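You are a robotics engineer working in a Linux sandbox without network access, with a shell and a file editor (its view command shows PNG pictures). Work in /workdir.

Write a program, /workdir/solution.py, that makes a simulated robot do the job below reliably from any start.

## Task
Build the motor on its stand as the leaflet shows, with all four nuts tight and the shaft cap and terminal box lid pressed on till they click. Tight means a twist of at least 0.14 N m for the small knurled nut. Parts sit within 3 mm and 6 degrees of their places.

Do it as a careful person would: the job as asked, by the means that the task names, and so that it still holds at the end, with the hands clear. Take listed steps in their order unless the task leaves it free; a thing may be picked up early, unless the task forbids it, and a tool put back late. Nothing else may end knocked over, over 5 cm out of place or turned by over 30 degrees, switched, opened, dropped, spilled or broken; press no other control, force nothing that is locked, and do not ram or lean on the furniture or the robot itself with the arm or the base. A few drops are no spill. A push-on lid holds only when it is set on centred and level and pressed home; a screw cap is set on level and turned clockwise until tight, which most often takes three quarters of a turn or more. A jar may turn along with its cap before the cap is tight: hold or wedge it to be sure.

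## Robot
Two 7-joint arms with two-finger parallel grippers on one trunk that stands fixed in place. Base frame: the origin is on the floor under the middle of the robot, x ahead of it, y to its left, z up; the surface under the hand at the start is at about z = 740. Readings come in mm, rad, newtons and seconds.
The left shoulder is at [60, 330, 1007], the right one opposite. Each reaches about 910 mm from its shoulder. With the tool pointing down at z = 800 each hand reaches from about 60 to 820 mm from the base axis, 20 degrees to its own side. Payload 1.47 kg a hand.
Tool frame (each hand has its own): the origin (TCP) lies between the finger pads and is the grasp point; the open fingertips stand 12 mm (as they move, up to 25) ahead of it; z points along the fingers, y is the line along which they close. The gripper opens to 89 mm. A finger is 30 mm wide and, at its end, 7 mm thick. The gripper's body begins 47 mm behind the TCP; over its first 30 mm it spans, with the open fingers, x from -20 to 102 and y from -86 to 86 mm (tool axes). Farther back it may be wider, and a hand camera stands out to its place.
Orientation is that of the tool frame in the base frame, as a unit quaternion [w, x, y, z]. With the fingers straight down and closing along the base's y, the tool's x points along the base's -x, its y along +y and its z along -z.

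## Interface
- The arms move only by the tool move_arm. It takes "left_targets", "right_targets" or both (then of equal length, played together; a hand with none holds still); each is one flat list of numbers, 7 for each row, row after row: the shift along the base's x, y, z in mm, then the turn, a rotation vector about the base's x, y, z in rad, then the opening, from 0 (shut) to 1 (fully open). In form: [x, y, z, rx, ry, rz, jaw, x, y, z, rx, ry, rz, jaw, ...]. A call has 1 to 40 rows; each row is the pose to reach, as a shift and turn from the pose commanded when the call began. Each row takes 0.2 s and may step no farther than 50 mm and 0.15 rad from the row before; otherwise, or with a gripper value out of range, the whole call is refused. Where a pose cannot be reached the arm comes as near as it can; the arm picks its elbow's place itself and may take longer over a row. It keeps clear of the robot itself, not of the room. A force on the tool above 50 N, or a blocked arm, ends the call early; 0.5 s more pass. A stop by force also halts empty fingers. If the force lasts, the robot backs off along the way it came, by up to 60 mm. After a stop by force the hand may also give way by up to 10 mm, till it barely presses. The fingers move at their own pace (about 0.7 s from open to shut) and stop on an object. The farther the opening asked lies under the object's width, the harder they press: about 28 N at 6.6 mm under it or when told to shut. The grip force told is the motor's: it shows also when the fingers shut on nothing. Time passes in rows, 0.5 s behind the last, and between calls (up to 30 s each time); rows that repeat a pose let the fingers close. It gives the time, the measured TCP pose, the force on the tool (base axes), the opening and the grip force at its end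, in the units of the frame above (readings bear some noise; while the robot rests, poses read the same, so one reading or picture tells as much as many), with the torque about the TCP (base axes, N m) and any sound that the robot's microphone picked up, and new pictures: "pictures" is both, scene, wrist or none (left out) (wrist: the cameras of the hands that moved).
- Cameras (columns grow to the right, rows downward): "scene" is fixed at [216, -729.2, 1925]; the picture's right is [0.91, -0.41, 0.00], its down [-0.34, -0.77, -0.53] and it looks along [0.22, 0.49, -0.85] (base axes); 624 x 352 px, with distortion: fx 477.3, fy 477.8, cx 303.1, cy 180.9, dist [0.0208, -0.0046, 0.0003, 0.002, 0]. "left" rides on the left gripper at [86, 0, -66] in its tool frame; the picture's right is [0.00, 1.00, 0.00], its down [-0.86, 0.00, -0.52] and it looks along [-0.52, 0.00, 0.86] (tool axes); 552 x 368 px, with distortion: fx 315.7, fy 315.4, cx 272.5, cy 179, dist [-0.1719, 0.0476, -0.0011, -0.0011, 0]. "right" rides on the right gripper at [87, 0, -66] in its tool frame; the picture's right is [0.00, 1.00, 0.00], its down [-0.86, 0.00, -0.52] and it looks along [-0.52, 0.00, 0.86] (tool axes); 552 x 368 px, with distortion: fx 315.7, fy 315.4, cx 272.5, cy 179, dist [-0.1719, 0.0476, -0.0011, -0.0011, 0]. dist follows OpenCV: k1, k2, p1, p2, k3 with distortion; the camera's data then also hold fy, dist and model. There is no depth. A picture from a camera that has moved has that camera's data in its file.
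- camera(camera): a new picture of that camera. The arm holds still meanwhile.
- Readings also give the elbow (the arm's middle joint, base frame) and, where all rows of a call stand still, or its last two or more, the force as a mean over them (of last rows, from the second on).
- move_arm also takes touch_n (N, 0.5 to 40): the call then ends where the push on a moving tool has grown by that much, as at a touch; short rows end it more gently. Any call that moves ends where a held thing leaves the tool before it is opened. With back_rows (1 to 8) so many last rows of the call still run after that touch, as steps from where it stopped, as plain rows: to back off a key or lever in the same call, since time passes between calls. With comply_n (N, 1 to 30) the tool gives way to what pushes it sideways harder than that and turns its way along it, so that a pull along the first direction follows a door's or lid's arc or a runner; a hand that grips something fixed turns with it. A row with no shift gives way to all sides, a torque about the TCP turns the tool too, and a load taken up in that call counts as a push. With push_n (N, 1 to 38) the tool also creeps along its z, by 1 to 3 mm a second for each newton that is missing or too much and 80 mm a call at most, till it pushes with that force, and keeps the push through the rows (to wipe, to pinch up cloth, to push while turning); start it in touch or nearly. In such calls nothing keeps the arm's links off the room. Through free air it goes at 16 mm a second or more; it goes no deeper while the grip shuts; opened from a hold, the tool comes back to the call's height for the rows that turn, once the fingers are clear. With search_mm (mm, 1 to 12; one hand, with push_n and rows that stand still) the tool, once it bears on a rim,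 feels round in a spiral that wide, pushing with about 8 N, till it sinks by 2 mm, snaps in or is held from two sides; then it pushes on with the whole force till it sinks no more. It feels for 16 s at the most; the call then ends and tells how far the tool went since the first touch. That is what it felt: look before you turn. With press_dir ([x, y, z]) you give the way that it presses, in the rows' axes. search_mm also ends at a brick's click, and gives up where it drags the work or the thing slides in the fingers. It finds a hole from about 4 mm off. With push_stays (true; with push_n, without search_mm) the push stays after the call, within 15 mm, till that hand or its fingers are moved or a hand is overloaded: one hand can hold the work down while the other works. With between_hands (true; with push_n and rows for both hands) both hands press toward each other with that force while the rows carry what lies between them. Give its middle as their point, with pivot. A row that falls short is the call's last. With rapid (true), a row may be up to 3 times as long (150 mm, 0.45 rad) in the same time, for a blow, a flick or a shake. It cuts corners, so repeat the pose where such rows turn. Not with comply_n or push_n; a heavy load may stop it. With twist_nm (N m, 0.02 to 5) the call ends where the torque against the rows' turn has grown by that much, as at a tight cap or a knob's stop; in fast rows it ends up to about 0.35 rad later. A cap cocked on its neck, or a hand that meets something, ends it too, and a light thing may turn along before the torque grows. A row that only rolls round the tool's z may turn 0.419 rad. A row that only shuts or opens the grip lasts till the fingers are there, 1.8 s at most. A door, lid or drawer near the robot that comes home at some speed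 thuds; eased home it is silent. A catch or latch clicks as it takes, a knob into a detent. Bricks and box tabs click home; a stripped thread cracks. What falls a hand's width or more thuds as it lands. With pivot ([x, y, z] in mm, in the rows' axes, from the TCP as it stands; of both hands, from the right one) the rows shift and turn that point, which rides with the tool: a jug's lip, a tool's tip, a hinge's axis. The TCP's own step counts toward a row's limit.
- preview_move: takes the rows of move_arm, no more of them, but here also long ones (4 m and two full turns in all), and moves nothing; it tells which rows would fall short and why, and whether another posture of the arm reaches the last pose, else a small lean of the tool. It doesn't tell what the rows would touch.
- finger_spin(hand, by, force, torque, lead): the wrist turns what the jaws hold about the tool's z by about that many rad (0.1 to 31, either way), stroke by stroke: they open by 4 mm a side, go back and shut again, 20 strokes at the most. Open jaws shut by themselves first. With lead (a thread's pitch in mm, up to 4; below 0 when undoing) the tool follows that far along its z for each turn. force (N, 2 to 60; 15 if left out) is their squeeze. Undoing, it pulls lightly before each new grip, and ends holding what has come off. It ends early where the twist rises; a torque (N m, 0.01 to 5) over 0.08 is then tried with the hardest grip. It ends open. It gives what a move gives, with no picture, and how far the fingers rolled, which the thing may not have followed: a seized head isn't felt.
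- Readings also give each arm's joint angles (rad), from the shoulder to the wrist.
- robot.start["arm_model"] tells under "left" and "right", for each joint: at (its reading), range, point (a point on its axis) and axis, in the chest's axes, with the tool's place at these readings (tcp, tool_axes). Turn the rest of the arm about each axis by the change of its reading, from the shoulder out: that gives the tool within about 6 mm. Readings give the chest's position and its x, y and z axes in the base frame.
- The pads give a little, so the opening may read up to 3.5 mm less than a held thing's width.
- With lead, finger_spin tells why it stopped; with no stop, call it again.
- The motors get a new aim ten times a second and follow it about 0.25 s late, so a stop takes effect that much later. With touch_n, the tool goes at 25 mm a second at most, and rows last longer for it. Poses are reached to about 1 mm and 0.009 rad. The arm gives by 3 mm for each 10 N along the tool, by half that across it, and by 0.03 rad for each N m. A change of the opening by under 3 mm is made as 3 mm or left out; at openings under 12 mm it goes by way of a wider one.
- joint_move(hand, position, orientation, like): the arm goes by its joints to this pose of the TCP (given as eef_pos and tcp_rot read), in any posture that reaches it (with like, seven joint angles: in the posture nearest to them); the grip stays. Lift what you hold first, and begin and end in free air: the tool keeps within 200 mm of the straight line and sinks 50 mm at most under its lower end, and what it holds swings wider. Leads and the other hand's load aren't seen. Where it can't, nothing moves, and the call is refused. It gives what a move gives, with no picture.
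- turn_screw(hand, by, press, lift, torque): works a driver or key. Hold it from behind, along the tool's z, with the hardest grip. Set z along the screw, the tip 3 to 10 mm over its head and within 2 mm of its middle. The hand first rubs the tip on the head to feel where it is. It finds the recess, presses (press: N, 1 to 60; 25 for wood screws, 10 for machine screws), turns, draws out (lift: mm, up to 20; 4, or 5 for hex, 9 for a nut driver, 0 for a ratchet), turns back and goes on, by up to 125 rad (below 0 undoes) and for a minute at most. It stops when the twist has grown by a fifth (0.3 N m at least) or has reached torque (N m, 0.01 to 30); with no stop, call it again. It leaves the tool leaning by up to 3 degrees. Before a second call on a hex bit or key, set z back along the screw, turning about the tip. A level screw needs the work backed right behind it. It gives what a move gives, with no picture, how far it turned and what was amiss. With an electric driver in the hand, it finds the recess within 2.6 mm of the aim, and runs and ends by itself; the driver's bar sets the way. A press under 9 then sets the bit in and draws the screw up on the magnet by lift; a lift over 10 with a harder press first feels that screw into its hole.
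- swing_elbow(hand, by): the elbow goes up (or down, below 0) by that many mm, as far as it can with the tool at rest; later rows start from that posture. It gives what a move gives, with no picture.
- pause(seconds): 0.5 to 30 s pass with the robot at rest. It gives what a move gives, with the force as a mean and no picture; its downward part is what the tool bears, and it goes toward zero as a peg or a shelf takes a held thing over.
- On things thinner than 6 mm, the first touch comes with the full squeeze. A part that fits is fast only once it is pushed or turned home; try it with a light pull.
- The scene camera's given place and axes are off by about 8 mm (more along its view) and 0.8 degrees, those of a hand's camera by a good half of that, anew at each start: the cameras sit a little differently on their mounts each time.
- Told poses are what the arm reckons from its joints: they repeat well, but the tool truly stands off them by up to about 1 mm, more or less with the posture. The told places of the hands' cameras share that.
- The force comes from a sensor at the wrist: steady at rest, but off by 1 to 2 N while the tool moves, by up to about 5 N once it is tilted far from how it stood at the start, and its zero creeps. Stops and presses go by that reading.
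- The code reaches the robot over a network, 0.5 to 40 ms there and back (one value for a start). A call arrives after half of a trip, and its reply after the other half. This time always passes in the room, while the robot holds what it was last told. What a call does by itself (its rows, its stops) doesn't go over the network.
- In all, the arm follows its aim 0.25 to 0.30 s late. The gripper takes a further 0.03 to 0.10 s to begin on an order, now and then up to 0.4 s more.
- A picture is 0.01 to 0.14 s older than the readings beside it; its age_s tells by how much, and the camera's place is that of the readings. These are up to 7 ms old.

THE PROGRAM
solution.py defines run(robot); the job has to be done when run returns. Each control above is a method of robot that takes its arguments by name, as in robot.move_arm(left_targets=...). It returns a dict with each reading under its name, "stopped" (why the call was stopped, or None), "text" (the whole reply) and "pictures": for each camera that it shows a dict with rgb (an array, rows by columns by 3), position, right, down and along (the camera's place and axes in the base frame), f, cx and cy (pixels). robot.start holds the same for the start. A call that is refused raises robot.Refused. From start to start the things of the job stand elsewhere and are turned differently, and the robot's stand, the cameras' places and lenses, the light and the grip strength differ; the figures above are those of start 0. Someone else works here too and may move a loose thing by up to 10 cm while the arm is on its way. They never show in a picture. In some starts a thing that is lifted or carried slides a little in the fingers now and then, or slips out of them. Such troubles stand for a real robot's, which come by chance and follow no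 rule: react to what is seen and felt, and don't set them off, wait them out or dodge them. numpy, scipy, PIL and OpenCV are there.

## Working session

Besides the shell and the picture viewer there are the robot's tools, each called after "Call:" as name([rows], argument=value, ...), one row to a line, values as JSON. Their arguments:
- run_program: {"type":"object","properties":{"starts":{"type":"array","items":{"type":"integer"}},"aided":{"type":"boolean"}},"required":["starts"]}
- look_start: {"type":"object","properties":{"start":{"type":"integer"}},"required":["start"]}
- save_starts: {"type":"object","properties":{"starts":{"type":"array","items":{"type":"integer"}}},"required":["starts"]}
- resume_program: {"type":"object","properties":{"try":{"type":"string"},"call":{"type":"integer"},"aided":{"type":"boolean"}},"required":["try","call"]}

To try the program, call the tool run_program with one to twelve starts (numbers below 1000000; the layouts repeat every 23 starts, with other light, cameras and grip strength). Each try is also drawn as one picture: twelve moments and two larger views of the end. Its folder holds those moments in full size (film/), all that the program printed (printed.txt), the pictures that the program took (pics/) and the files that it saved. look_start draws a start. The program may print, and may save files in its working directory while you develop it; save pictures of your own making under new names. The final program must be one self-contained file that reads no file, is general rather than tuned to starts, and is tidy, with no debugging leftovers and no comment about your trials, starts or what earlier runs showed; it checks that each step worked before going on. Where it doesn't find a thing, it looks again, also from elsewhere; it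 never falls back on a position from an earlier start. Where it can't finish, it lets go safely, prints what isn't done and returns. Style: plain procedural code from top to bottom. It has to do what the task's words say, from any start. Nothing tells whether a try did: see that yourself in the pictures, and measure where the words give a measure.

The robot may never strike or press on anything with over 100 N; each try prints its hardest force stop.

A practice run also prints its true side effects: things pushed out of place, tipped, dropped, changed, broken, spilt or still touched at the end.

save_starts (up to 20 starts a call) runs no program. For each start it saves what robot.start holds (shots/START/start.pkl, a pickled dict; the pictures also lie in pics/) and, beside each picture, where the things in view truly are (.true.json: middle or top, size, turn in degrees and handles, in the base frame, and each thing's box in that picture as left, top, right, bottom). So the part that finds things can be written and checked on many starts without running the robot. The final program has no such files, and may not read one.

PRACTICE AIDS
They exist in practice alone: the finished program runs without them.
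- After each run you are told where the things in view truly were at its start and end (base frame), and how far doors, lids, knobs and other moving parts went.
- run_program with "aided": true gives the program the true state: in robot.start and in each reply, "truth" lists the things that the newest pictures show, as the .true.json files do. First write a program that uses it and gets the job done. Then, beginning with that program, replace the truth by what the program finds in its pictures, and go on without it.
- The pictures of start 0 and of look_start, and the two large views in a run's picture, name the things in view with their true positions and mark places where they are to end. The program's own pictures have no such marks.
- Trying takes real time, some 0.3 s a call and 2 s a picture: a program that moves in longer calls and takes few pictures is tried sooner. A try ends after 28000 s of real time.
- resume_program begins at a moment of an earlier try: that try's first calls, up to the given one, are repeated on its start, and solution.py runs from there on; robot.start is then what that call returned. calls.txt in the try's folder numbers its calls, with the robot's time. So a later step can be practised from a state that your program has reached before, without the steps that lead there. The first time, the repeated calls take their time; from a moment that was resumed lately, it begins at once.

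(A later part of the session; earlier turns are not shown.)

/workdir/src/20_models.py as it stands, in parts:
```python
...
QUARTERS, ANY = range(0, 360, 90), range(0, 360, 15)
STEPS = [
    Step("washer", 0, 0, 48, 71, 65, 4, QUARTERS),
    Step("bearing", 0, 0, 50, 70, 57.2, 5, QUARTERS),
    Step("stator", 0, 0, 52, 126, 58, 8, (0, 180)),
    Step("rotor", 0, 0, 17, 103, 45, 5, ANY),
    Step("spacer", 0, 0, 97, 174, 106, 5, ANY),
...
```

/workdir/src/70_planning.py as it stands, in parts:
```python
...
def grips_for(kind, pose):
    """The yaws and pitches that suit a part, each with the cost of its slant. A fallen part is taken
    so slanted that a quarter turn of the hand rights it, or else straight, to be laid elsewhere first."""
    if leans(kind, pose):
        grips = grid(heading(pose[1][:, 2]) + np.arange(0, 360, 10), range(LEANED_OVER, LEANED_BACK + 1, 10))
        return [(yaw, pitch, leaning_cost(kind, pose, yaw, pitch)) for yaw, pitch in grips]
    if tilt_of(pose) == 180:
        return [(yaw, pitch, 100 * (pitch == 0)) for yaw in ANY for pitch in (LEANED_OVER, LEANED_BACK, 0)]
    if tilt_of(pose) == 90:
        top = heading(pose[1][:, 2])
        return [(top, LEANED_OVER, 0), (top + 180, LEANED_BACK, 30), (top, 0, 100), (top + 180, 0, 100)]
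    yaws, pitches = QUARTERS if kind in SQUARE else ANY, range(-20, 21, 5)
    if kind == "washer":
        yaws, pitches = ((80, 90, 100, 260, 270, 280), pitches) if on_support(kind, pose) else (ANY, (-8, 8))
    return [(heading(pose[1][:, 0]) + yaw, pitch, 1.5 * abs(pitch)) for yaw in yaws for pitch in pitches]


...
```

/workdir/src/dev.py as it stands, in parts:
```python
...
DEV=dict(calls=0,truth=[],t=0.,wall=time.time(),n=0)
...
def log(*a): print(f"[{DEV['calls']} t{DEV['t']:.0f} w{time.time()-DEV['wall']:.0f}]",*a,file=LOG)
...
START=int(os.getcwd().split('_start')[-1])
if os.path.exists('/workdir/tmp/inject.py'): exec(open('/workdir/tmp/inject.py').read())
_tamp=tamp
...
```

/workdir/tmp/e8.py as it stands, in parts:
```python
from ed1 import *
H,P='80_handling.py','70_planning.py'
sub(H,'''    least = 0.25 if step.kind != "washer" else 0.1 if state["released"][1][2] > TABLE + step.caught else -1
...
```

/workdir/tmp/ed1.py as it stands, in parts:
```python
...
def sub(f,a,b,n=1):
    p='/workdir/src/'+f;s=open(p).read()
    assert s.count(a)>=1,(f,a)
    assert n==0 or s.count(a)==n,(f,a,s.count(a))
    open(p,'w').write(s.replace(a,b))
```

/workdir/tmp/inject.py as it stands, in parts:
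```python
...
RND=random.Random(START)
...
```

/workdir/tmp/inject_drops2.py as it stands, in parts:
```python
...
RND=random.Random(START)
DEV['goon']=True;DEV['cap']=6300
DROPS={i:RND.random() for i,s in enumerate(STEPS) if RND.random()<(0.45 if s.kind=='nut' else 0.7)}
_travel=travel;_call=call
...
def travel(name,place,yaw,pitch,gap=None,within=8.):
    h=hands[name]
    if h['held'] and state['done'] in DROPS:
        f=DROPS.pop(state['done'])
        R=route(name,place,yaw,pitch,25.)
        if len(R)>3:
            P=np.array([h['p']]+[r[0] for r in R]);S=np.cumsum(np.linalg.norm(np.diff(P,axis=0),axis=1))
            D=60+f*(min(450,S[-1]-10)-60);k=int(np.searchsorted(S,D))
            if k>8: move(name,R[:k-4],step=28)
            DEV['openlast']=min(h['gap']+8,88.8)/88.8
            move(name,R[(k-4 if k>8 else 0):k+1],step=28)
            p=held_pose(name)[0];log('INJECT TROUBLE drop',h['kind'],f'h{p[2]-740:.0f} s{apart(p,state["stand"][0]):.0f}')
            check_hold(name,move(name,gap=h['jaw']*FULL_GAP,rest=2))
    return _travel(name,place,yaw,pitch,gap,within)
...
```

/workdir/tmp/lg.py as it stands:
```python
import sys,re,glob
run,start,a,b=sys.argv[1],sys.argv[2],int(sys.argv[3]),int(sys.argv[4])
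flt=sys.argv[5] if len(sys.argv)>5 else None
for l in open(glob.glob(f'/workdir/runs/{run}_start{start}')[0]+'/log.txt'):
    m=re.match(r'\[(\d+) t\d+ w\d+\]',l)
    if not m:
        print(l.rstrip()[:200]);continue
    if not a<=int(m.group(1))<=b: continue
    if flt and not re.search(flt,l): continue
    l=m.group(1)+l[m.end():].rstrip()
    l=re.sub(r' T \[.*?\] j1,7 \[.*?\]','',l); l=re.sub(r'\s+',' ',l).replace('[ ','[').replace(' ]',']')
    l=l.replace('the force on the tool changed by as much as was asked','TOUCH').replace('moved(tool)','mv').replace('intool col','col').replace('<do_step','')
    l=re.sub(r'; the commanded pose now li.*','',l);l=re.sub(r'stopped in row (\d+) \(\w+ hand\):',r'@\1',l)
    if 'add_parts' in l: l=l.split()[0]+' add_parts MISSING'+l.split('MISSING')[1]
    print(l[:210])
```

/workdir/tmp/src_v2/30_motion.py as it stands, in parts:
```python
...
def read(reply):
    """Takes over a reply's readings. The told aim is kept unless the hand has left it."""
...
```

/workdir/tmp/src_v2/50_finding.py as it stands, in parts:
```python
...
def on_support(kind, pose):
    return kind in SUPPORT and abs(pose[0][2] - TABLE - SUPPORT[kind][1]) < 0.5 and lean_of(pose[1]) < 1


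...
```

Call:
run_program(starts=[401,402,403,404,406,407,411,412], aided=true)

```text
start 401: the program ran to its end; ended at 680 s after 536 calls; force stops 6, the hardest at 50 N; side effects: none; picture: runs/040_start401/film.png
truly, at the start (base frame, mm): motor flange stand middle [479.0, -13.0, 798.0], turned -91.0 degrees; preload washer middle [311.0, 98.0, 759.0], turned -81.0 degrees; ball bearing middle [341.0, 280.0, 744.0], turned -140.0 degrees; fan motor stator middle [468.0, 342.0, 762.0], turned -82.0 degrees; cage rotor middle [521.0, 184.0, 822.0], turned -110.0 degrees; brass spacer middle [318.0, 186.0, 744.0], turned -53.0 degrees; ball bearing middle [378.0, 203.0, 744.0], turned -46.0 degrees; rear end shield middle [331.0, -19.0, 757.0], turned -28.0 degrees; shaft seal middle [414.0, -262.0, 744.0], turned 68.0 degrees; cooling fan middle [587.0, -203.0, 752.0], turned -108.0 degrees; run capacitor middle [661.0, 280.0, 771.0], turned -110.0 degrees; small knurled nut middle [619.0, 39.0, 750.0], turned 8.0 degrees; small knurled nut middle [442.0, -316.0, 750.0], turned -29.0 degrees; small knurled nut middle [547.0, -317.0, 750.0], turned 54.0 degrees; small knurled nut middle [372.0, -198.0, 750.0], turned -138.0 degrees; shaft cap middle [559.0, -420.0, 747.0], turned -39.0 degrees
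truly, at the end (base frame, mm): motor flange stand middle [479.0, -13.0, 798.0], turned -91.0 degrees; preload washer middle [633.0, 417.0, 741.0], turned -96.0 degrees; ball bearing middle [341.0, 280.0, 744.0], turned -140.0 degrees; fan motor stator middle [468.0, 342.0, 762.0], turned -82.0 degrees; cage rotor middle [521.0, 184.0, 822.0], turned -110.0 degrees; ball bearing middle [378.0, 203.0, 744.0], turned -46.0 degrees; rear end shield middle [331.0, -19.0, 757.0], turned -28.0 degrees; shaft seal middle [414.0, -262.0, 744.0], turned 68.0 degrees; cooling fan middle [587.0, -203.0, 752.0], turned -108.0 degrees; run capacitor middle [661.0, 280.0, 771.0], turned -110.0 degrees; small knurled nut middle [619.0, 39.0, 750.0], turned 8.0 degrees; small knurled nut middle [442.0, -316.0, 750.0], turned -29.0 degrees; small knurled nut middle [547.0, -317.0, 750.0], turned 54.0 degrees; small knurled nut middle [372.0, -198.0, 750.0], turned -138.0 degrees; shaft cap middle [559.0, -420.0, 747.0], turned -39.0 degrees; terminal box lid middle [602.0, -62.0, 748.0], turned -75.0 degrees

start 402: the program ran to its end; ended at 641 s after 514 calls; force stops 9, the hardest at 50 N; side effects: none; picture: runs/040_start402/film.png
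truly, at the start (base frame, mm): motor flange stand middle [466.0, 128.0, 798.0], turned -100.0 degrees; preload washer middle [397.0, 312.0, 759.0], turned -72.0 degrees; ball bearing middle [379.0, 401.0, 744.0], turned -5.0 degrees; fan motor stator middle [501.0, 507.0, 762.0], turned 168.0 degrees; cage rotor middle [527.0, 338.0, 822.0], turned -107.0 degrees; brass spacer middle [407.0, 485.0, 744.0], turned 25.0 degrees; ball bearing middle [630.0, 289.0, 744.0], turned 132.0 degrees; rear end shield middle [637.0, 158.0, 757.0], turned 125.0 degrees; shaft seal middle [640.0, -13.0, 744.0], turned 14.0 degrees; cooling fan middle [702.0, -225.0, 752.0], turned 71.0 degrees; run capacitor middle [656.0, 461.0, 771.0], turned -65.0 degrees; small knurled nut middle [399.0, -124.0, 750.0], turned 160.0 degrees; small knurled nut middle [330.0, 50.0, 750.0], turned -93.0 degrees; small knurled nut middle [395.0, -221.0, 750.0], turned -165.0 degrees; small knurled nut middle [355.0, 91.0, 750.0], turned -171.0 degrees; shaft cap middle [497.0, -112.0, 747.0], turned -152.0 degrees
truly, at the end (base frame, mm): motor flange stand middle [466.0, 128.0, 798.0], turned -100.0 degrees; preload washer middle [628.0, 386.0, 741.0], turned 79.0 degrees; ball bearing middle [379.0, 401.0, 744.0], turned -5.0 degrees; fan motor stator middle [501.0, 507.0, 762.0], turned 168.0 degrees; cage rotor middle [527.0, 338.0, 822.0], turned -107.0 degrees; brass spacer middle [407.0, 485.0, 744.0], turned 25.0 degrees; ball bearing middle [630.0, 289.0, 744.0], turned 132.0 degrees; rear end shield middle [637.0, 158.0, 757.0], turned 125.0 degrees; shaft seal middle [640.0, -13.0, 744.0], turned 14.0 degrees; cooling fan middle [702.0, -225.0, 752.0], turned 71.0 degrees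; run capacitor middle [657.0, 462.0, 771.0], turned -65.0 degrees; small knurled nut middle [399.0, -124.0, 750.0], turned 160.0 degrees; small knurled nut middle [330.0, 50.0, 750.0], turned -93.0 degrees; small knurled nut middle [395.0, -221.0, 750.0], turned -165.0 degrees; small knurled nut middle [355.0, 91.0, 750.0], turned -171.0 degrees; shaft cap middle [497.0, -112.0, 747.0], turned -152.0 degrees

start 403: the program ran to its end; ended at 716 s after 588 calls; force stops 5, the hardest at 50 N; side effects: fm washer on the floor; picture: runs/040_start403/film.png
truly, at the start (base frame, mm): motor flange stand middle [700.0, 110.0, 798.0], turned 0.0 degrees; preload washer middle [481.0, 203.0, 759.0], turned -66.0 degrees; ball bearing middle [719.0, 329.0, 744.0], turned -2.0 degrees; fan motor stator middle [633.0, 252.0, 762.0], turned 104.0 degrees; cage rotor middle [791.0, 413.0, 822.0], turned -69.0 degrees; brass spacer middle [489.0, 134.0, 744.0], turned 113.0 degrees; ball bearing middle [527.0, 427.0, 744.0], turned 66.0 degrees; rear end shield middle [576.0, -209.0, 757.0], turned -86.0 degrees; shaft seal middle [644.0, -100.0, 744.0], turned 44.0 degrees; cooling fan middle [768.0, -74.0, 752.0], turned -177.0 degrees; run capacitor middle [741.0, 243.0, 771.0], turned 100.0 degrees; small knurled nut middle [561.0, -40.0, 750.0], turned 108.0 degrees; small knurled nut middle [571.0, 15.0, 750.0], turned 16.0 degrees; small knurled nut middle [496.0, 7.0, 750.0], turned 87.0 degrees; small knurled nut middle [724.0, 5.0, 750.0], turned 6.0 degrees; shaft cap middle [641.0, -48.0, 747.0], turned -34.0 degrees
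truly, at the end (base frame, mm): motor flange stand middle [700.0, 110.0, 798.0], turned 0.0 degrees; ball bearing middle [719.0, 329.0, 744.0], turned -2.0 degrees; fan motor stator middle [633.0, 252.0, 762.0], turned 104.0 degrees; cage rotor middle [791.0, 413.0, 822.0], turned -69.0 degrees; brass spacer middle [412.0, 90.0, 744.0], turned 105.0 degrees; ball bearing middle [527.0, 427.0, 744.0], turned 66.0 degrees; rear end shield middle [576.0, -209.0, 757.0], turned -86.0 degrees; shaft seal middle [644.0, -100.0, 744.0], turned 44.0 degrees; cooling fan middle [768.0, -74.0, 752.0], turned -177.0 degrees; run capacitor middle [741.0, 243.0, 771.0], turned 100.0 degrees; small knurled nut middle [561.0, -40.0, 750.0], turned 108.0 degrees; small knurled nut middle [575.0, 4.0, 750.0], turned -58.0 degrees; small knurled nut middle [496.0, 7.0, 750.0], turned 87.0 degrees; small knurled nut middle [724.0, 5.0, 750.0], turned 6.0 degrees; shaft cap middle [641.0, -48.0, 747.0], turned -34.0 degrees; terminal box lid middle [505.0, -109.0, 748.0], turned 7.0 degrees

start 404: the program ran to its end; ended at 669 s after 544 calls; force stops 6, the hardest at 50 N; side effects: none; picture: runs/040_start404/film.png
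truly, at the start (base frame, mm): motor flange stand middle [555.0, -3.0, 798.0], turned -97.0 degrees; preload washer middle [471.0, 194.0, 759.0], turned -69.0 degrees; ball bearing middle [548.0, 145.0, 744.0], turned -58.0 degrees; fan motor stator middle [446.0, 432.0, 762.0], turned 22.0 degrees; cage rotor middle [632.0, 210.0, 822.0], turned -81.0 degrees; brass spacer middle [418.0, -93.0, 744.0], turned -4.0 degrees; ball bearing middle [333.0, 183.0, 744.0], turned -148.0 degrees; rear end shield middle [479.0, -179.0, 757.0], turned 5.0 degrees; shaft seal middle [342.0, -245.0, 744.0], turned 158.0 degrees; cooling fan middle [613.0, -329.0, 752.0], turned -46.0 degrees; run capacitor middle [381.0, 71.0, 771.0], turned 137.0 degrees; small knurled nut middle [704.0, -121.0, 750.0], turned -38.0 degrees; small knurled nut middle [521.0, -456.0, 750.0], turned 2.0 degrees; small knurled nut middle [459.0, -380.0, 750.0], turned 107.0 degrees; small knurled nut middle [500.0, -255.0, 750.0], turned 101.0 degrees; shaft cap middle [698.0, -244.0, 747.0], turned -62.0 degrees
truly, at the end (base frame, mm): motor flange stand middle [555.0, -3.0, 798.0], turned -97.0 degrees; preload washer middle [636.0, 350.0, 741.0], turned -50.0 degrees; ball bearing middle [548.0, 145.0, 744.0], turned -58.0 degrees; fan motor stator middle [446.0, 432.0, 762.0], turned 22.0 degrees; cage rotor middle [632.0, 210.0, 822.0], turned -81.0 degrees; brass spacer middle [418.0, -93.0, 744.0], turned -4.0 degrees; ball bearing middle [333.0, 183.0, 744.0], turned -148.0 degrees; rear end shield middle [479.0, -179.0, 757.0], turned 5.0 degrees; shaft seal middle [342.0, -245.0, 744.0], turned 158.0 degrees; cooling fan middle [613.0, -329.0, 752.0], turned -46.0 degrees;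 run capacitor middle [381.0, 71.0, 771.0], turned 137.0 degrees; small knurled nut middle [704.0, -121.0, 750.0], turned -38.0 degrees; small knurled nut middle [521.0, -456.0, 750.0], turned 2.0 degrees; small knurled nut middle [459.0, -380.0, 750.0], turned 107.0 degrees; small knurled nut middle [500.0, -255.0, 750.0], turned 101.0 degrees; shaft cap middle [698.0, -244.0, 747.0], turned -62.0 degrees

start 406: the program ran to its end; ended at 678 s after 510 calls; force stops 18, the hardest at 50 N; side effects: none; picture: runs/040_start406/film.png
truly, at the start (base frame, mm): motor flange stand middle [587.0, 52.0, 798.0], turned -100.0 degrees; preload washer middle [447.0, 189.0, 759.0], turned -116.0 degrees; ball bearing middle [724.0, 209.0, 744.0], turned 157.0 degrees; fan motor stator middle [563.0, 266.0, 762.0], turned 11.0 degrees; cage rotor middle [731.0, 329.0, 822.0], turned -106.0 degrees; brass spacer middle [464.0, 292.0, 744.0], turned -129.0 degrees; ball bearing middle [447.0, 56.0, 744.0], turned -4.0 degrees; rear end shield middle [655.0, -157.0, 757.0], turned -95.0 degrees; shaft seal middle [469.0, -68.0, 744.0], turned 164.0 degrees; cooling fan middle [627.0, -277.0, 752.0], turned -17.0 degrees; run capacitor middle [575.0, 392.0, 771.0], turned 156.0 degrees; small knurled nut middle [508.0, -161.0, 750.0], turned -14.0 degrees; small knurled nut middle [773.0, -87.0, 750.0], turned 52.0 degrees; small knurled nut middle [535.0, -323.0, 750.0], turned 169.0 degrees; small knurled nut middle [463.0, -174.0, 750.0], turned 98.0 degrees; shaft cap middle [755.0, -181.0, 747.0], turned -17.0 degrees
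truly, at the end (base frame, mm): motor flange stand middle [587.0, 52.0, 798.0], turned -100.0 degrees; preload washer middle [368.0, 423.0, 741.0], turned -102.0 degrees; ball bearing middle [724.0, 209.0, 744.0], turned 157.0 degrees; fan motor stator middle [563.0, 266.0, 762.0], turned 11.0 degrees; cage rotor middle [731.0, 329.0, 822.0], turned -106.0 degrees; brass spacer middle [464.0, 292.0, 744.0], turned -129.0 degrees; ball bearing middle [447.0, 56.0, 744.0], turned -4.0 degrees; rear end shield middle [655.0, -157.0, 757.0], turned -95.0 degrees; shaft seal middle [469.0, -68.0, 744.0], turned 164.0 degrees; cooling fan middle [627.0, -277.0, 752.0], turned -17.0 degrees; run capacitor middle [575.0, 392.0, 771.0], turned 156.0 degrees; small knurled nut middle [508.0, -161.0, 750.0], turned -14.0 degrees; small knurled nut middle [773.0, -87.0, 750.0], turned 52.0 degrees; small knurled nut middle [535.0, -323.0, 750.0], turned 169.0 degrees; small knurled nut middle [463.0, -174.0, 750.0], turned 98.0 degrees; shaft cap middle [755.0, -181.0, 747.0], turned -17.0 degrees

start 407: the program ran to its end; ended at 676 s after 547 calls; force stops 19, the hardest at 60 N; side effects: none; picture: runs/040_start407/film.png
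truly, at the start (base frame, mm): motor flange stand middle [607.0, 41.0, 798.0], turned 29.0 degrees; preload washer middle [516.0, 239.0, 759.0], turned -82.0 degrees; ball bearing middle [427.0, 43.0, 744.0], turned -178.0 degrees; fan motor stator middle [619.0, 223.0, 762.0], turned 102.0 degrees; cage rotor middle [786.0, 322.0, 822.0], turned -73.0 degrees; brass spacer middle [414.0, 166.0, 744.0], turned -16.0 degrees; ball bearing middle [598.0, 313.0, 744.0], turned -177.0 degrees; rear end shield middle [819.0, -257.0, 757.0], turned -90.0 degrees; shaft seal middle [399.0, -176.0, 744.0], turned 34.0 degrees; cooling fan middle [641.0, -145.0, 752.0], turned 40.0 degrees; run capacitor middle [412.0, 119.0, 771.0], turned 153.0 degrees; small knurled nut middle [478.0, -192.0, 750.0], turned -130.0 degrees; small knurled nut middle [550.0, -297.0, 750.0], turned 152.0 degrees; small knurled nut middle [492.0, -344.0, 750.0], turned 152.0 degrees; small knurled nut middle [500.0, -102.0, 750.0], turned -2.0 degrees; shaft cap middle [640.0, -299.0, 747.0], turned 9.0 degrees
truly, at the end (base frame, mm): motor flange stand middle [607.0, 41.0, 798.0], turned 29.0 degrees; preload washer middle [385.0, 440.0, 741.0], turned -102.0 degrees; cage rotor middle [786.0, 322.0, 822.0], turned -73.0 degrees; rear end shield middle [819.0, -257.0, 757.0], turned -90.0 degrees; shaft seal middle [399.0, -176.0, 744.0], turned 34.0 degrees; cooling fan middle [641.0, -145.0, 752.0], turned 40.0 degrees; small knurled nut middle [478.0, -192.0, 750.0], turned -130.0 degrees; small knurled nut middle [550.0, -297.0, 750.0], turned 152.0 degrees; small knurled nut middle [492.0, -344.0, 750.0], turned 152.0 degrees; small knurled nut middle [500.0, -102.0, 750.0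], turned -2.0 degrees; shaft cap middle [640.0, -299.0, 747.0], turned 9.0 degrees; terminal box lid middle [398.0, -109.0, 748.0], turned -118.0 degrees; washer rest middle [516.0, 239.0, 749.0], turned -82.0 degrees; rotor holder middle [786.0, 322.0, 765.0], turned -73.0 degrees; red pole coil middle [575.0, -674.0, 752.0], turned 0.0 degrees

start 411: the program ran to its end; ended at 639 s after 474 calls; force stops 4, the hardest at 50 N; side effects: none; picture: runs/040_start411/film.png
truly, at the start (base frame, mm): motor flange stand middle [479.0, -8.0, 798.0], turned 37.0 degrees; preload washer middle [386.0, 184.0, 759.0], turned -85.0 degrees; ball bearing middle [443.0, 352.0, 744.0], turned 147.0 degrees; fan motor stator middle [506.0, 183.0, 762.0], turned 44.0 degrees; cage rotor middle [528.0, 315.0, 822.0], turned -84.0 degrees; brass spacer middle [720.0, 108.0, 744.0], turned -38.0 degrees; ball bearing middle [352.0, 344.0, 744.0], turned 39.0 degrees; rear end shield middle [436.0, -200.0, 757.0], turned 145.0 degrees; shaft seal middle [451.0, -432.0, 744.0], turned 6.0 degrees; cooling fan middle [480.0, -351.0, 752.0], turned 69.0 degrees; run capacitor middle [672.0, 203.0, 771.0], turned -177.0 degrees; small knurled nut middle [325.0, -242.0, 750.0], turned -20.0 degrees; small knurled nut middle [336.0, -180.0, 750.0], turned 123.0 degrees; small knurled nut middle [628.0, -298.0, 750.0], turned 44.0 degrees; small knurled nut middle [702.0, -252.0, 750.0], turned -28.0 degrees; shaft cap middle [600.0, -407.0, 747.0], turned -85.0 degrees
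truly, at the end (base frame, mm): motor flange stand middle [479.0, -8.0, 798.0], turned 37.0 degrees; preload washer middle [669.0, 454.0, 741.0], turned -92.0 degrees; ball bearing middle [352.0, 344.0, 744.0], turned 39.0 degrees; rear end shield middle [436.0, -200.0, 757.0], turned 145.0 degrees; shaft seal middle [451.0, -432.0, 744.0], turned 6.0 degrees; cooling fan middle [480.0, -351.0, 752.0], turned 69.0 degrees; small knurled nut middle [325.0, -242.0, 750.0], turned -20.0 degrees; small knurled nut middle [336.0, -180.0, 750.0], turned 123.0 degrees; small knurled nut middle [628.0, -298.0, 750.0], turned 44.0 degrees; small knurled nut middle [702.0, -252.0, 750.0], turned -28.0 degrees; shaft cap middle [600.0, -407.0, 747.0], turned -85.0 degrees; terminal box lid middle [687.0, -133.0, 748.0], turned 24.0 degrees; rotor holder middle [528.0, 315.0, 765.0], turned -84.0 degrees; short stepped mandrel middle [510.0, 570.0, 793.0], turned -90.0 degrees; tied wire hank middle [889.0, 388.0, 746.0], turned -20.0 degrees; leaflet middle [809.0, 780.0, 873.0], turned -90.0 degrees

start 412: the program ran to its end; ended at 670 s after 524 calls; force stops 5, the hardest at 50 N; side effects: none; picture: runs/040_start412/film.png
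truly, at the start (base frame, mm): motor flange stand middle [504.0, 80.0, 798.0], turned -180.0 degrees; preload washer middle [361.0, 277.0, 759.0], turned -91.0 degrees; ball bearing middle [339.0, 468.0, 744.0], turned 155.0 degrees; fan motor stator middle [587.0, 239.0, 762.0], turned -82.0 degrees; cage rotor middle [501.0, 424.0, 822.0], turned -118.0 degrees; brass spacer middle [474.0, 306.0, 744.0], turned -33.0 degrees; ball bearing middle [439.0, 193.0, 744.0], turned -64.0 degrees; rear end shield middle [400.0, -93.0, 757.0], turned -89.0 degrees; shaft seal middle [508.0, -245.0, 744.0], turned -162.0 degrees; cooling fan middle [692.0, -224.0, 752.0], turned -74.0 degrees; run capacitor middle [678.0, -2.0, 771.0], turned -142.0 degrees; small knurled nut middle [571.0, -58.0, 750.0], turned 71.0 degrees; small knurled nut middle [330.0, 56.0, 750.0], turned 119.0 degrees; small knurled nut middle [565.0, -330.0, 750.0], turned 5.0 degrees; small knurled nut middle [646.0, -128.0, 750.0], turned -156.0 degrees; shaft cap middle [422.0, -206.0, 747.0], turned 35.0 degrees
truly, at the end (base frame, mm): motor flange stand middle [504.0, 80.0, 798.0], turned -180.0 degrees; preload washer middle [708.0, 364.0, 741.0], turned -46.0 degrees; ball bearing middle [339.0, 468.0, 744.0], turned 155.0 degrees; fan motor stator middle [587.0, 239.0, 762.0], turned -82.0 degrees; cage rotor middle [501.0, 424.0, 822.0], turned -118.0 degrees; brass spacer middle [474.0, 306.0, 744.0], turned -33.0 degrees; ball bearing middle [439.0, 193.0, 744.0], turned -64.0 degrees; rear end shield middle [400.0, -93.0, 757.0], turned -89.0 degrees; shaft seal middle [508.0, -245.0, 744.0], turned -162.0 degrees; cooling fan middle [692.0, -224.0, 752.0], turned -74.0 degrees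; small knurled nut middle [330.0, 56.0, 750.0], turned 119.0 degrees; small knurled nut middle [565.0, -330.0, 750.0], turned 5.0 degrees; terminal box lid middle [575.0, -152.0, 748.0], turned -17.0 degrees; rotor holder middle [501.0, 424.0, 765.0], turned -118.0 degrees; tied wire hank middle [890.0, 488.0, 746.0], turned -20.0 degrees; leaflet middle [830.0, 70.0, 873.0], turned -89.0 degrees
```

```bash
cd /workdir; python3 - <<'E'
import glob,re,collections,numpy as np
D=collections.defaultdict(list)
for f in sorted(glob.glob('runs/040_*/log.txt')):
    stop=0
    for l in open(f):
        if 'exceed' in l or 'above 50' in l or ('stopped' in l and 'as much as was asked' not in l and 'left the' not in l): stop=1
        if 'TRIAL' in l:
            a=l.split('TRIAL')[1].split();D[tuple(a[:4])].append([float(x) for x in a[4:]]+[stop,int(f.split('start')[1][:3])]);stop=0
for k,v in sorted(D.items()):
    v=np.array(v);print(k,len(v),'ok %.2f ok2 %.2f gap %.1f F %.0f stops %.2f'%(v[:,0].mean(),v[:,1].mean(),np.median(v[:,2]),np.median(v[:,3]),v[:,5].mean()),' '.join(f"{int(v[v[:,6]==s,1].sum())}/{(v[:,6]==s).sum()}" for s in (401,402,403,404,406,407,411,412)))
E
grep -h "stopped in" runs/040_*/log.txt | sed 's/.*stopped in row [0-9]* ([a-z]* hand)//' | cut -c1-50 | sort | uniq -c | sort -rn | head -5
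```

```text
('-15', '13', '16', '3') 54 ok 0.41 ok2 0.39 gap 28.0 F 17 stops 0.09 2/3 3/8 0/7 1/7 3/7 4/9 5/7 3/6
('-3', '9', '16', '3') 32 ok 0.00 ok2 0.00 gap 25.8 F 1 stops 0.06 0/4 0/3 0/7 0/2 0/5 0/5 0/3 0/3
('-8', '12', '16', '3') 45 ok 0.49 ok2 0.38 gap 28.0 F 17 stops 0.09 0/2 3/5 0/6 2/4 2/4 4/6 3/11 3/7
('-8', '9', '16', '1.5') 53 ok 0.26 ok2 0.25 gap 27.6 F 2 stops 0.04 2/6 3/5 0/11 1/9 0/7 4/7 0/3 3/5
('-8', '9', '16', '15') 56 ok 0.29 ok2 0.25 gap 15.8 F 4 stops 0.11 4/12 3/7 0/9 2/7 0/4 2/5 1/5 2/7
('-8', '9', '16', '3') 48 ok 0.38 ok2 0.38 gap 27.6 F 16 stops 0.04 5/11 1/4 0/6 3/6 4/6 3/5 1/3 1/7
('-8', '9', '30', '3') 53 ok 0.36 ok2 0.32 gap 27.8 F 16 stops 0.38 4/8 1/6 0/5 5/9 2/7 2/4 1/6 2/8
('0', '0', '16', '15') 50 ok 0.00 ok2 0.00 gap 13.6 F 0 stops 0.20 0/6 0/7 0/8 0/8 0/3 0/5 0/5 0/8
('0', '0', '16', '3') 52 ok 0.02 ok2 0.00 gap 25.9 F 0 stops 0.06 0/5 0/3 0/6 0/7 0/9 0/10 0/6 0/6
('0', '0', '30', '3') 47 ok 0.00 ok2 0.00 gap 26.0 F 1 stops 0.38 0/4 0/11 0/7 0/4 0/7 0/6 0/5 0/3
    341 : the held thing left the tool; the commanded pose
     97 : the force on the tool changed by as much as was 
     71 : the force on the tool passed its limit at 50 N (
      1 : the force on the tool passed its limit at 60 N (
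```

```bash
cd /workdir; python3 tmp/lg.py 040 403 0 30 | cut -c1-150 | head -24; python3 - <<'E'
import glob,re,collections,numpy as np
A=[]
for f in sorted(glob.glob('runs/040_*/log.txt')):
    if '403' in f: continue
    for l in open(f):
        if 'TRIAL' in l:
            a=[float(x) for x in l.split('TRIAL')[1].split()]
            if a[0]<=-8: A.append(a)
A=np.array(A)
for per in (22.5,30,45,90,180):
    b=(A[:,8]%per//(per/6)).astype(int);print(per,[f"{A[b==k,5].mean():.2f}({(b==k).sum()})" for k in range(6)])
E
```

```text
1 L unwind<experiment joint_move p [400. 420.3 1059.8] tip 307.7 yaw 50/-0 gap 88.8 0N F [0.1 -0.1 0.1]
2 R unwind<experiment joint_move p [398.8 -421. 1059.7] tip 307.6 yaw -50/-0 gap 88.8 0N F [-0.3 0.6 0.8]
3 L travel<experiment 34 p [480.9 202.8 830.1] tip 66.1 yaw 204/0 gap 38.9 0N F [-0.1 -0.1 0.1]
5 L settle<experiment 3 p [481.8 202.9 795.] tip 31.0 yaw 204/0 gap 38.9 0N F [-0.1 0.1 -0.1]
6 L experiment<run 1 p [482. 202.6 780.3] tip 16.3 yaw 204/0 gap 38.9 0N F [0. 0.1 0.4]
7 L experiment<run 2 p [482. 202.6 780.4] tip 15.7 yaw 204/0 gap 29.2 28N F [0.2 -0.1 0.3]
8 L rise<experiment 11 p [482.3 203.4 930.6] tip 165.9 yaw 204/0 gap 29.2 28N F [0.1 -0.2 -0.1]
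9 L experiment<run 18 p [360. 350.1 778.5] tip 13.8 yaw 204/0 gap 29.2 28N F [0.1 0. 0.1]
10 L experiment<run 1 p [359.9 350.1 759.2] tip -5.5 yaw 204/0 gap 29.2 28N F [0. -0.1 0.]
11 L experiment<run 2 p [359.7 350.1 759.1] tip -4.9 yaw 204/0 gap 38.9 0N F [-0.1 -0.1 0.1] heard: thud, thud
12 L rise<experiment 3 p [360. 349.9 789.3] tip 25.3 yaw 204/0 gap 38.9 0N F [0.1 0. 0.]
14 L experiment<run 19 p [562.8 54.8 775.1] tip 11.1 yaw 209/-8 gap 38.9 0N F [0.3 0.4 0.7]
15 L experiment<run 2 p [562.5 54.9 775.] tip 11.0 yaw 209/-8 gap 38.9 0N F [0.5 0.4 0.6]
16 L experiment<run 1 p [564.1 55.4 774.] tip 10.0 yaw 209/-8 gap 38.9 0N F [0.1 -0.1 0.1] @1 TOUCH
17 L experiment<run 4 p [565.6 53.3 766.3] tip 2.1 yaw 209/-8 gap 36.3 5N F [-6.3 1.6 16.7]
18 L experiment<run 5 p [564.7 55.9 766.9] tip 2.0 yaw 209/-8 gap 26.0 0N F [0.2 -0.5 0.2] @2 the held thing left the tool; the commanded pose is now 
19 L experiment<run 3 p [564.5 55.6 791.7] tip 26.8 yaw 209/-8 gap 26.0 0N F [-0.1 0.1 0.]
19 TRIAL -8 12 16 3 0 0 26.0 0 -92
20 L experiment<run 4 p [565.1 55.6 821.9] tip 57.9 yaw 209/-8 gap 39.3 0N F [0.2 -0.2 -0.1]
22 L experiment<run 4 p [559.4 53.6 774.2] tip 10.2 yaw 220/-8 gap 39.3 0N F [-0.2 0. 0.3]
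23 L experiment<run 2 p [559.5 53.9 775.8] tip 11.8 yaw 220/-8 gap 39.3 0N F [0.1 0. 0.1]
24 L experiment<run 1 p [559.1 53.7 766.2] tip 2.2 yaw 220/-8 gap 39.3 0N F [0.1 -0.1 0.8] @1 TOUCH
25 L experiment<run 4 p [561.2 51.7 765.7] tip 1.8 yaw 220/-8 gap 39.7 2N F [-3.7 0.6 14.3]
26 L experiment<run 5 p [560.2 53.2 767.] tip 2.1 yaw 220/-7 gap 23.1 4N F [-5.2 2.8 15.9]
22.5 ['0.21(43)', '0.23(26)', '0.35(49)', '0.43(42)', '0.52(56)', '0.43(49)']
30 ['0.35(37)', '0.26(38)', '0.42(43)', '0.47(51)', '0.33(45)', '0.39(51)']
45 ['0.26(34)', '0.48(46)', '0.56(52)', '0.17(35)', '0.29(45)', '0.40(53)']
90 ['0.47(38)', '0.41(59)', '0.23(52)', '0.31(42)', '0.39(28)', '0.48(46)']
180 ['0.27(33)', '0.28(39)', '0.43(37)', '0.52(64)', '0.25(55)', '0.46(37)']
```

```bash
cd /workdir/tmp; cp inject.py inject_washer.py; python3 - <<'E'
from ed1 import *
sub('70_planning.py','''    if kind == "washer":
        yaws, pitches = ((80, 90, 100, 260, 270, 280), pitches) if on_support(kind, pose) else (ANY, (-8, 8))
''','''    if kind == "washer" and on_support(kind, pose):
        yaws = 80, 90, 100, 260, 270, 280
    elif kind == "washer":
        yaws, pitches = np.add(ANY, np.random.uniform(0, 15)), (-8, 8)
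''')
s=open('inject_drops2.py').read()
s=s.replace("DEV['goon']=True;DEV['cap']=6300","DEV['goon']=True;DEV['cap']=2500;DEV['stop']=6")
s=s.replace("DROPS={i:RND.random() for i,s in enumerate(STEPS) if RND.random()<(0.45 if s.kind=='nut' else 0.7)}","DROPS={i:1. for i in (0,1,4,5) if RND.random()<(0.25 if i==0 else 0.5)};DROPS[3]=RND.random()")
s=s.replace("D=60+f*(min(450,S[-1]-10)-60);k=int(np.searchsorted(S,D))","D=60+f*(min(450,S[-1]-10)-60) if f<1 else S[-1]-RND.uniform(0,9);k=int(np.searchsorted(S,D))")
open('inject.py','w').write(s)
E
cd ../src; ../tmp/mk.sh [0-9]*.py dev.py; grep -n "DROPS" ../tmp/inject.py
```

```text
4:DROPS={i:1. for i in (0,1,4,5) if RND.random()<(0.25 if i==0 else 0.5)};DROPS[3]=RND.random()
13:    if h['held'] and state['done'] in DROPS:
14:        f=DROPS.pop(state['done'])
```

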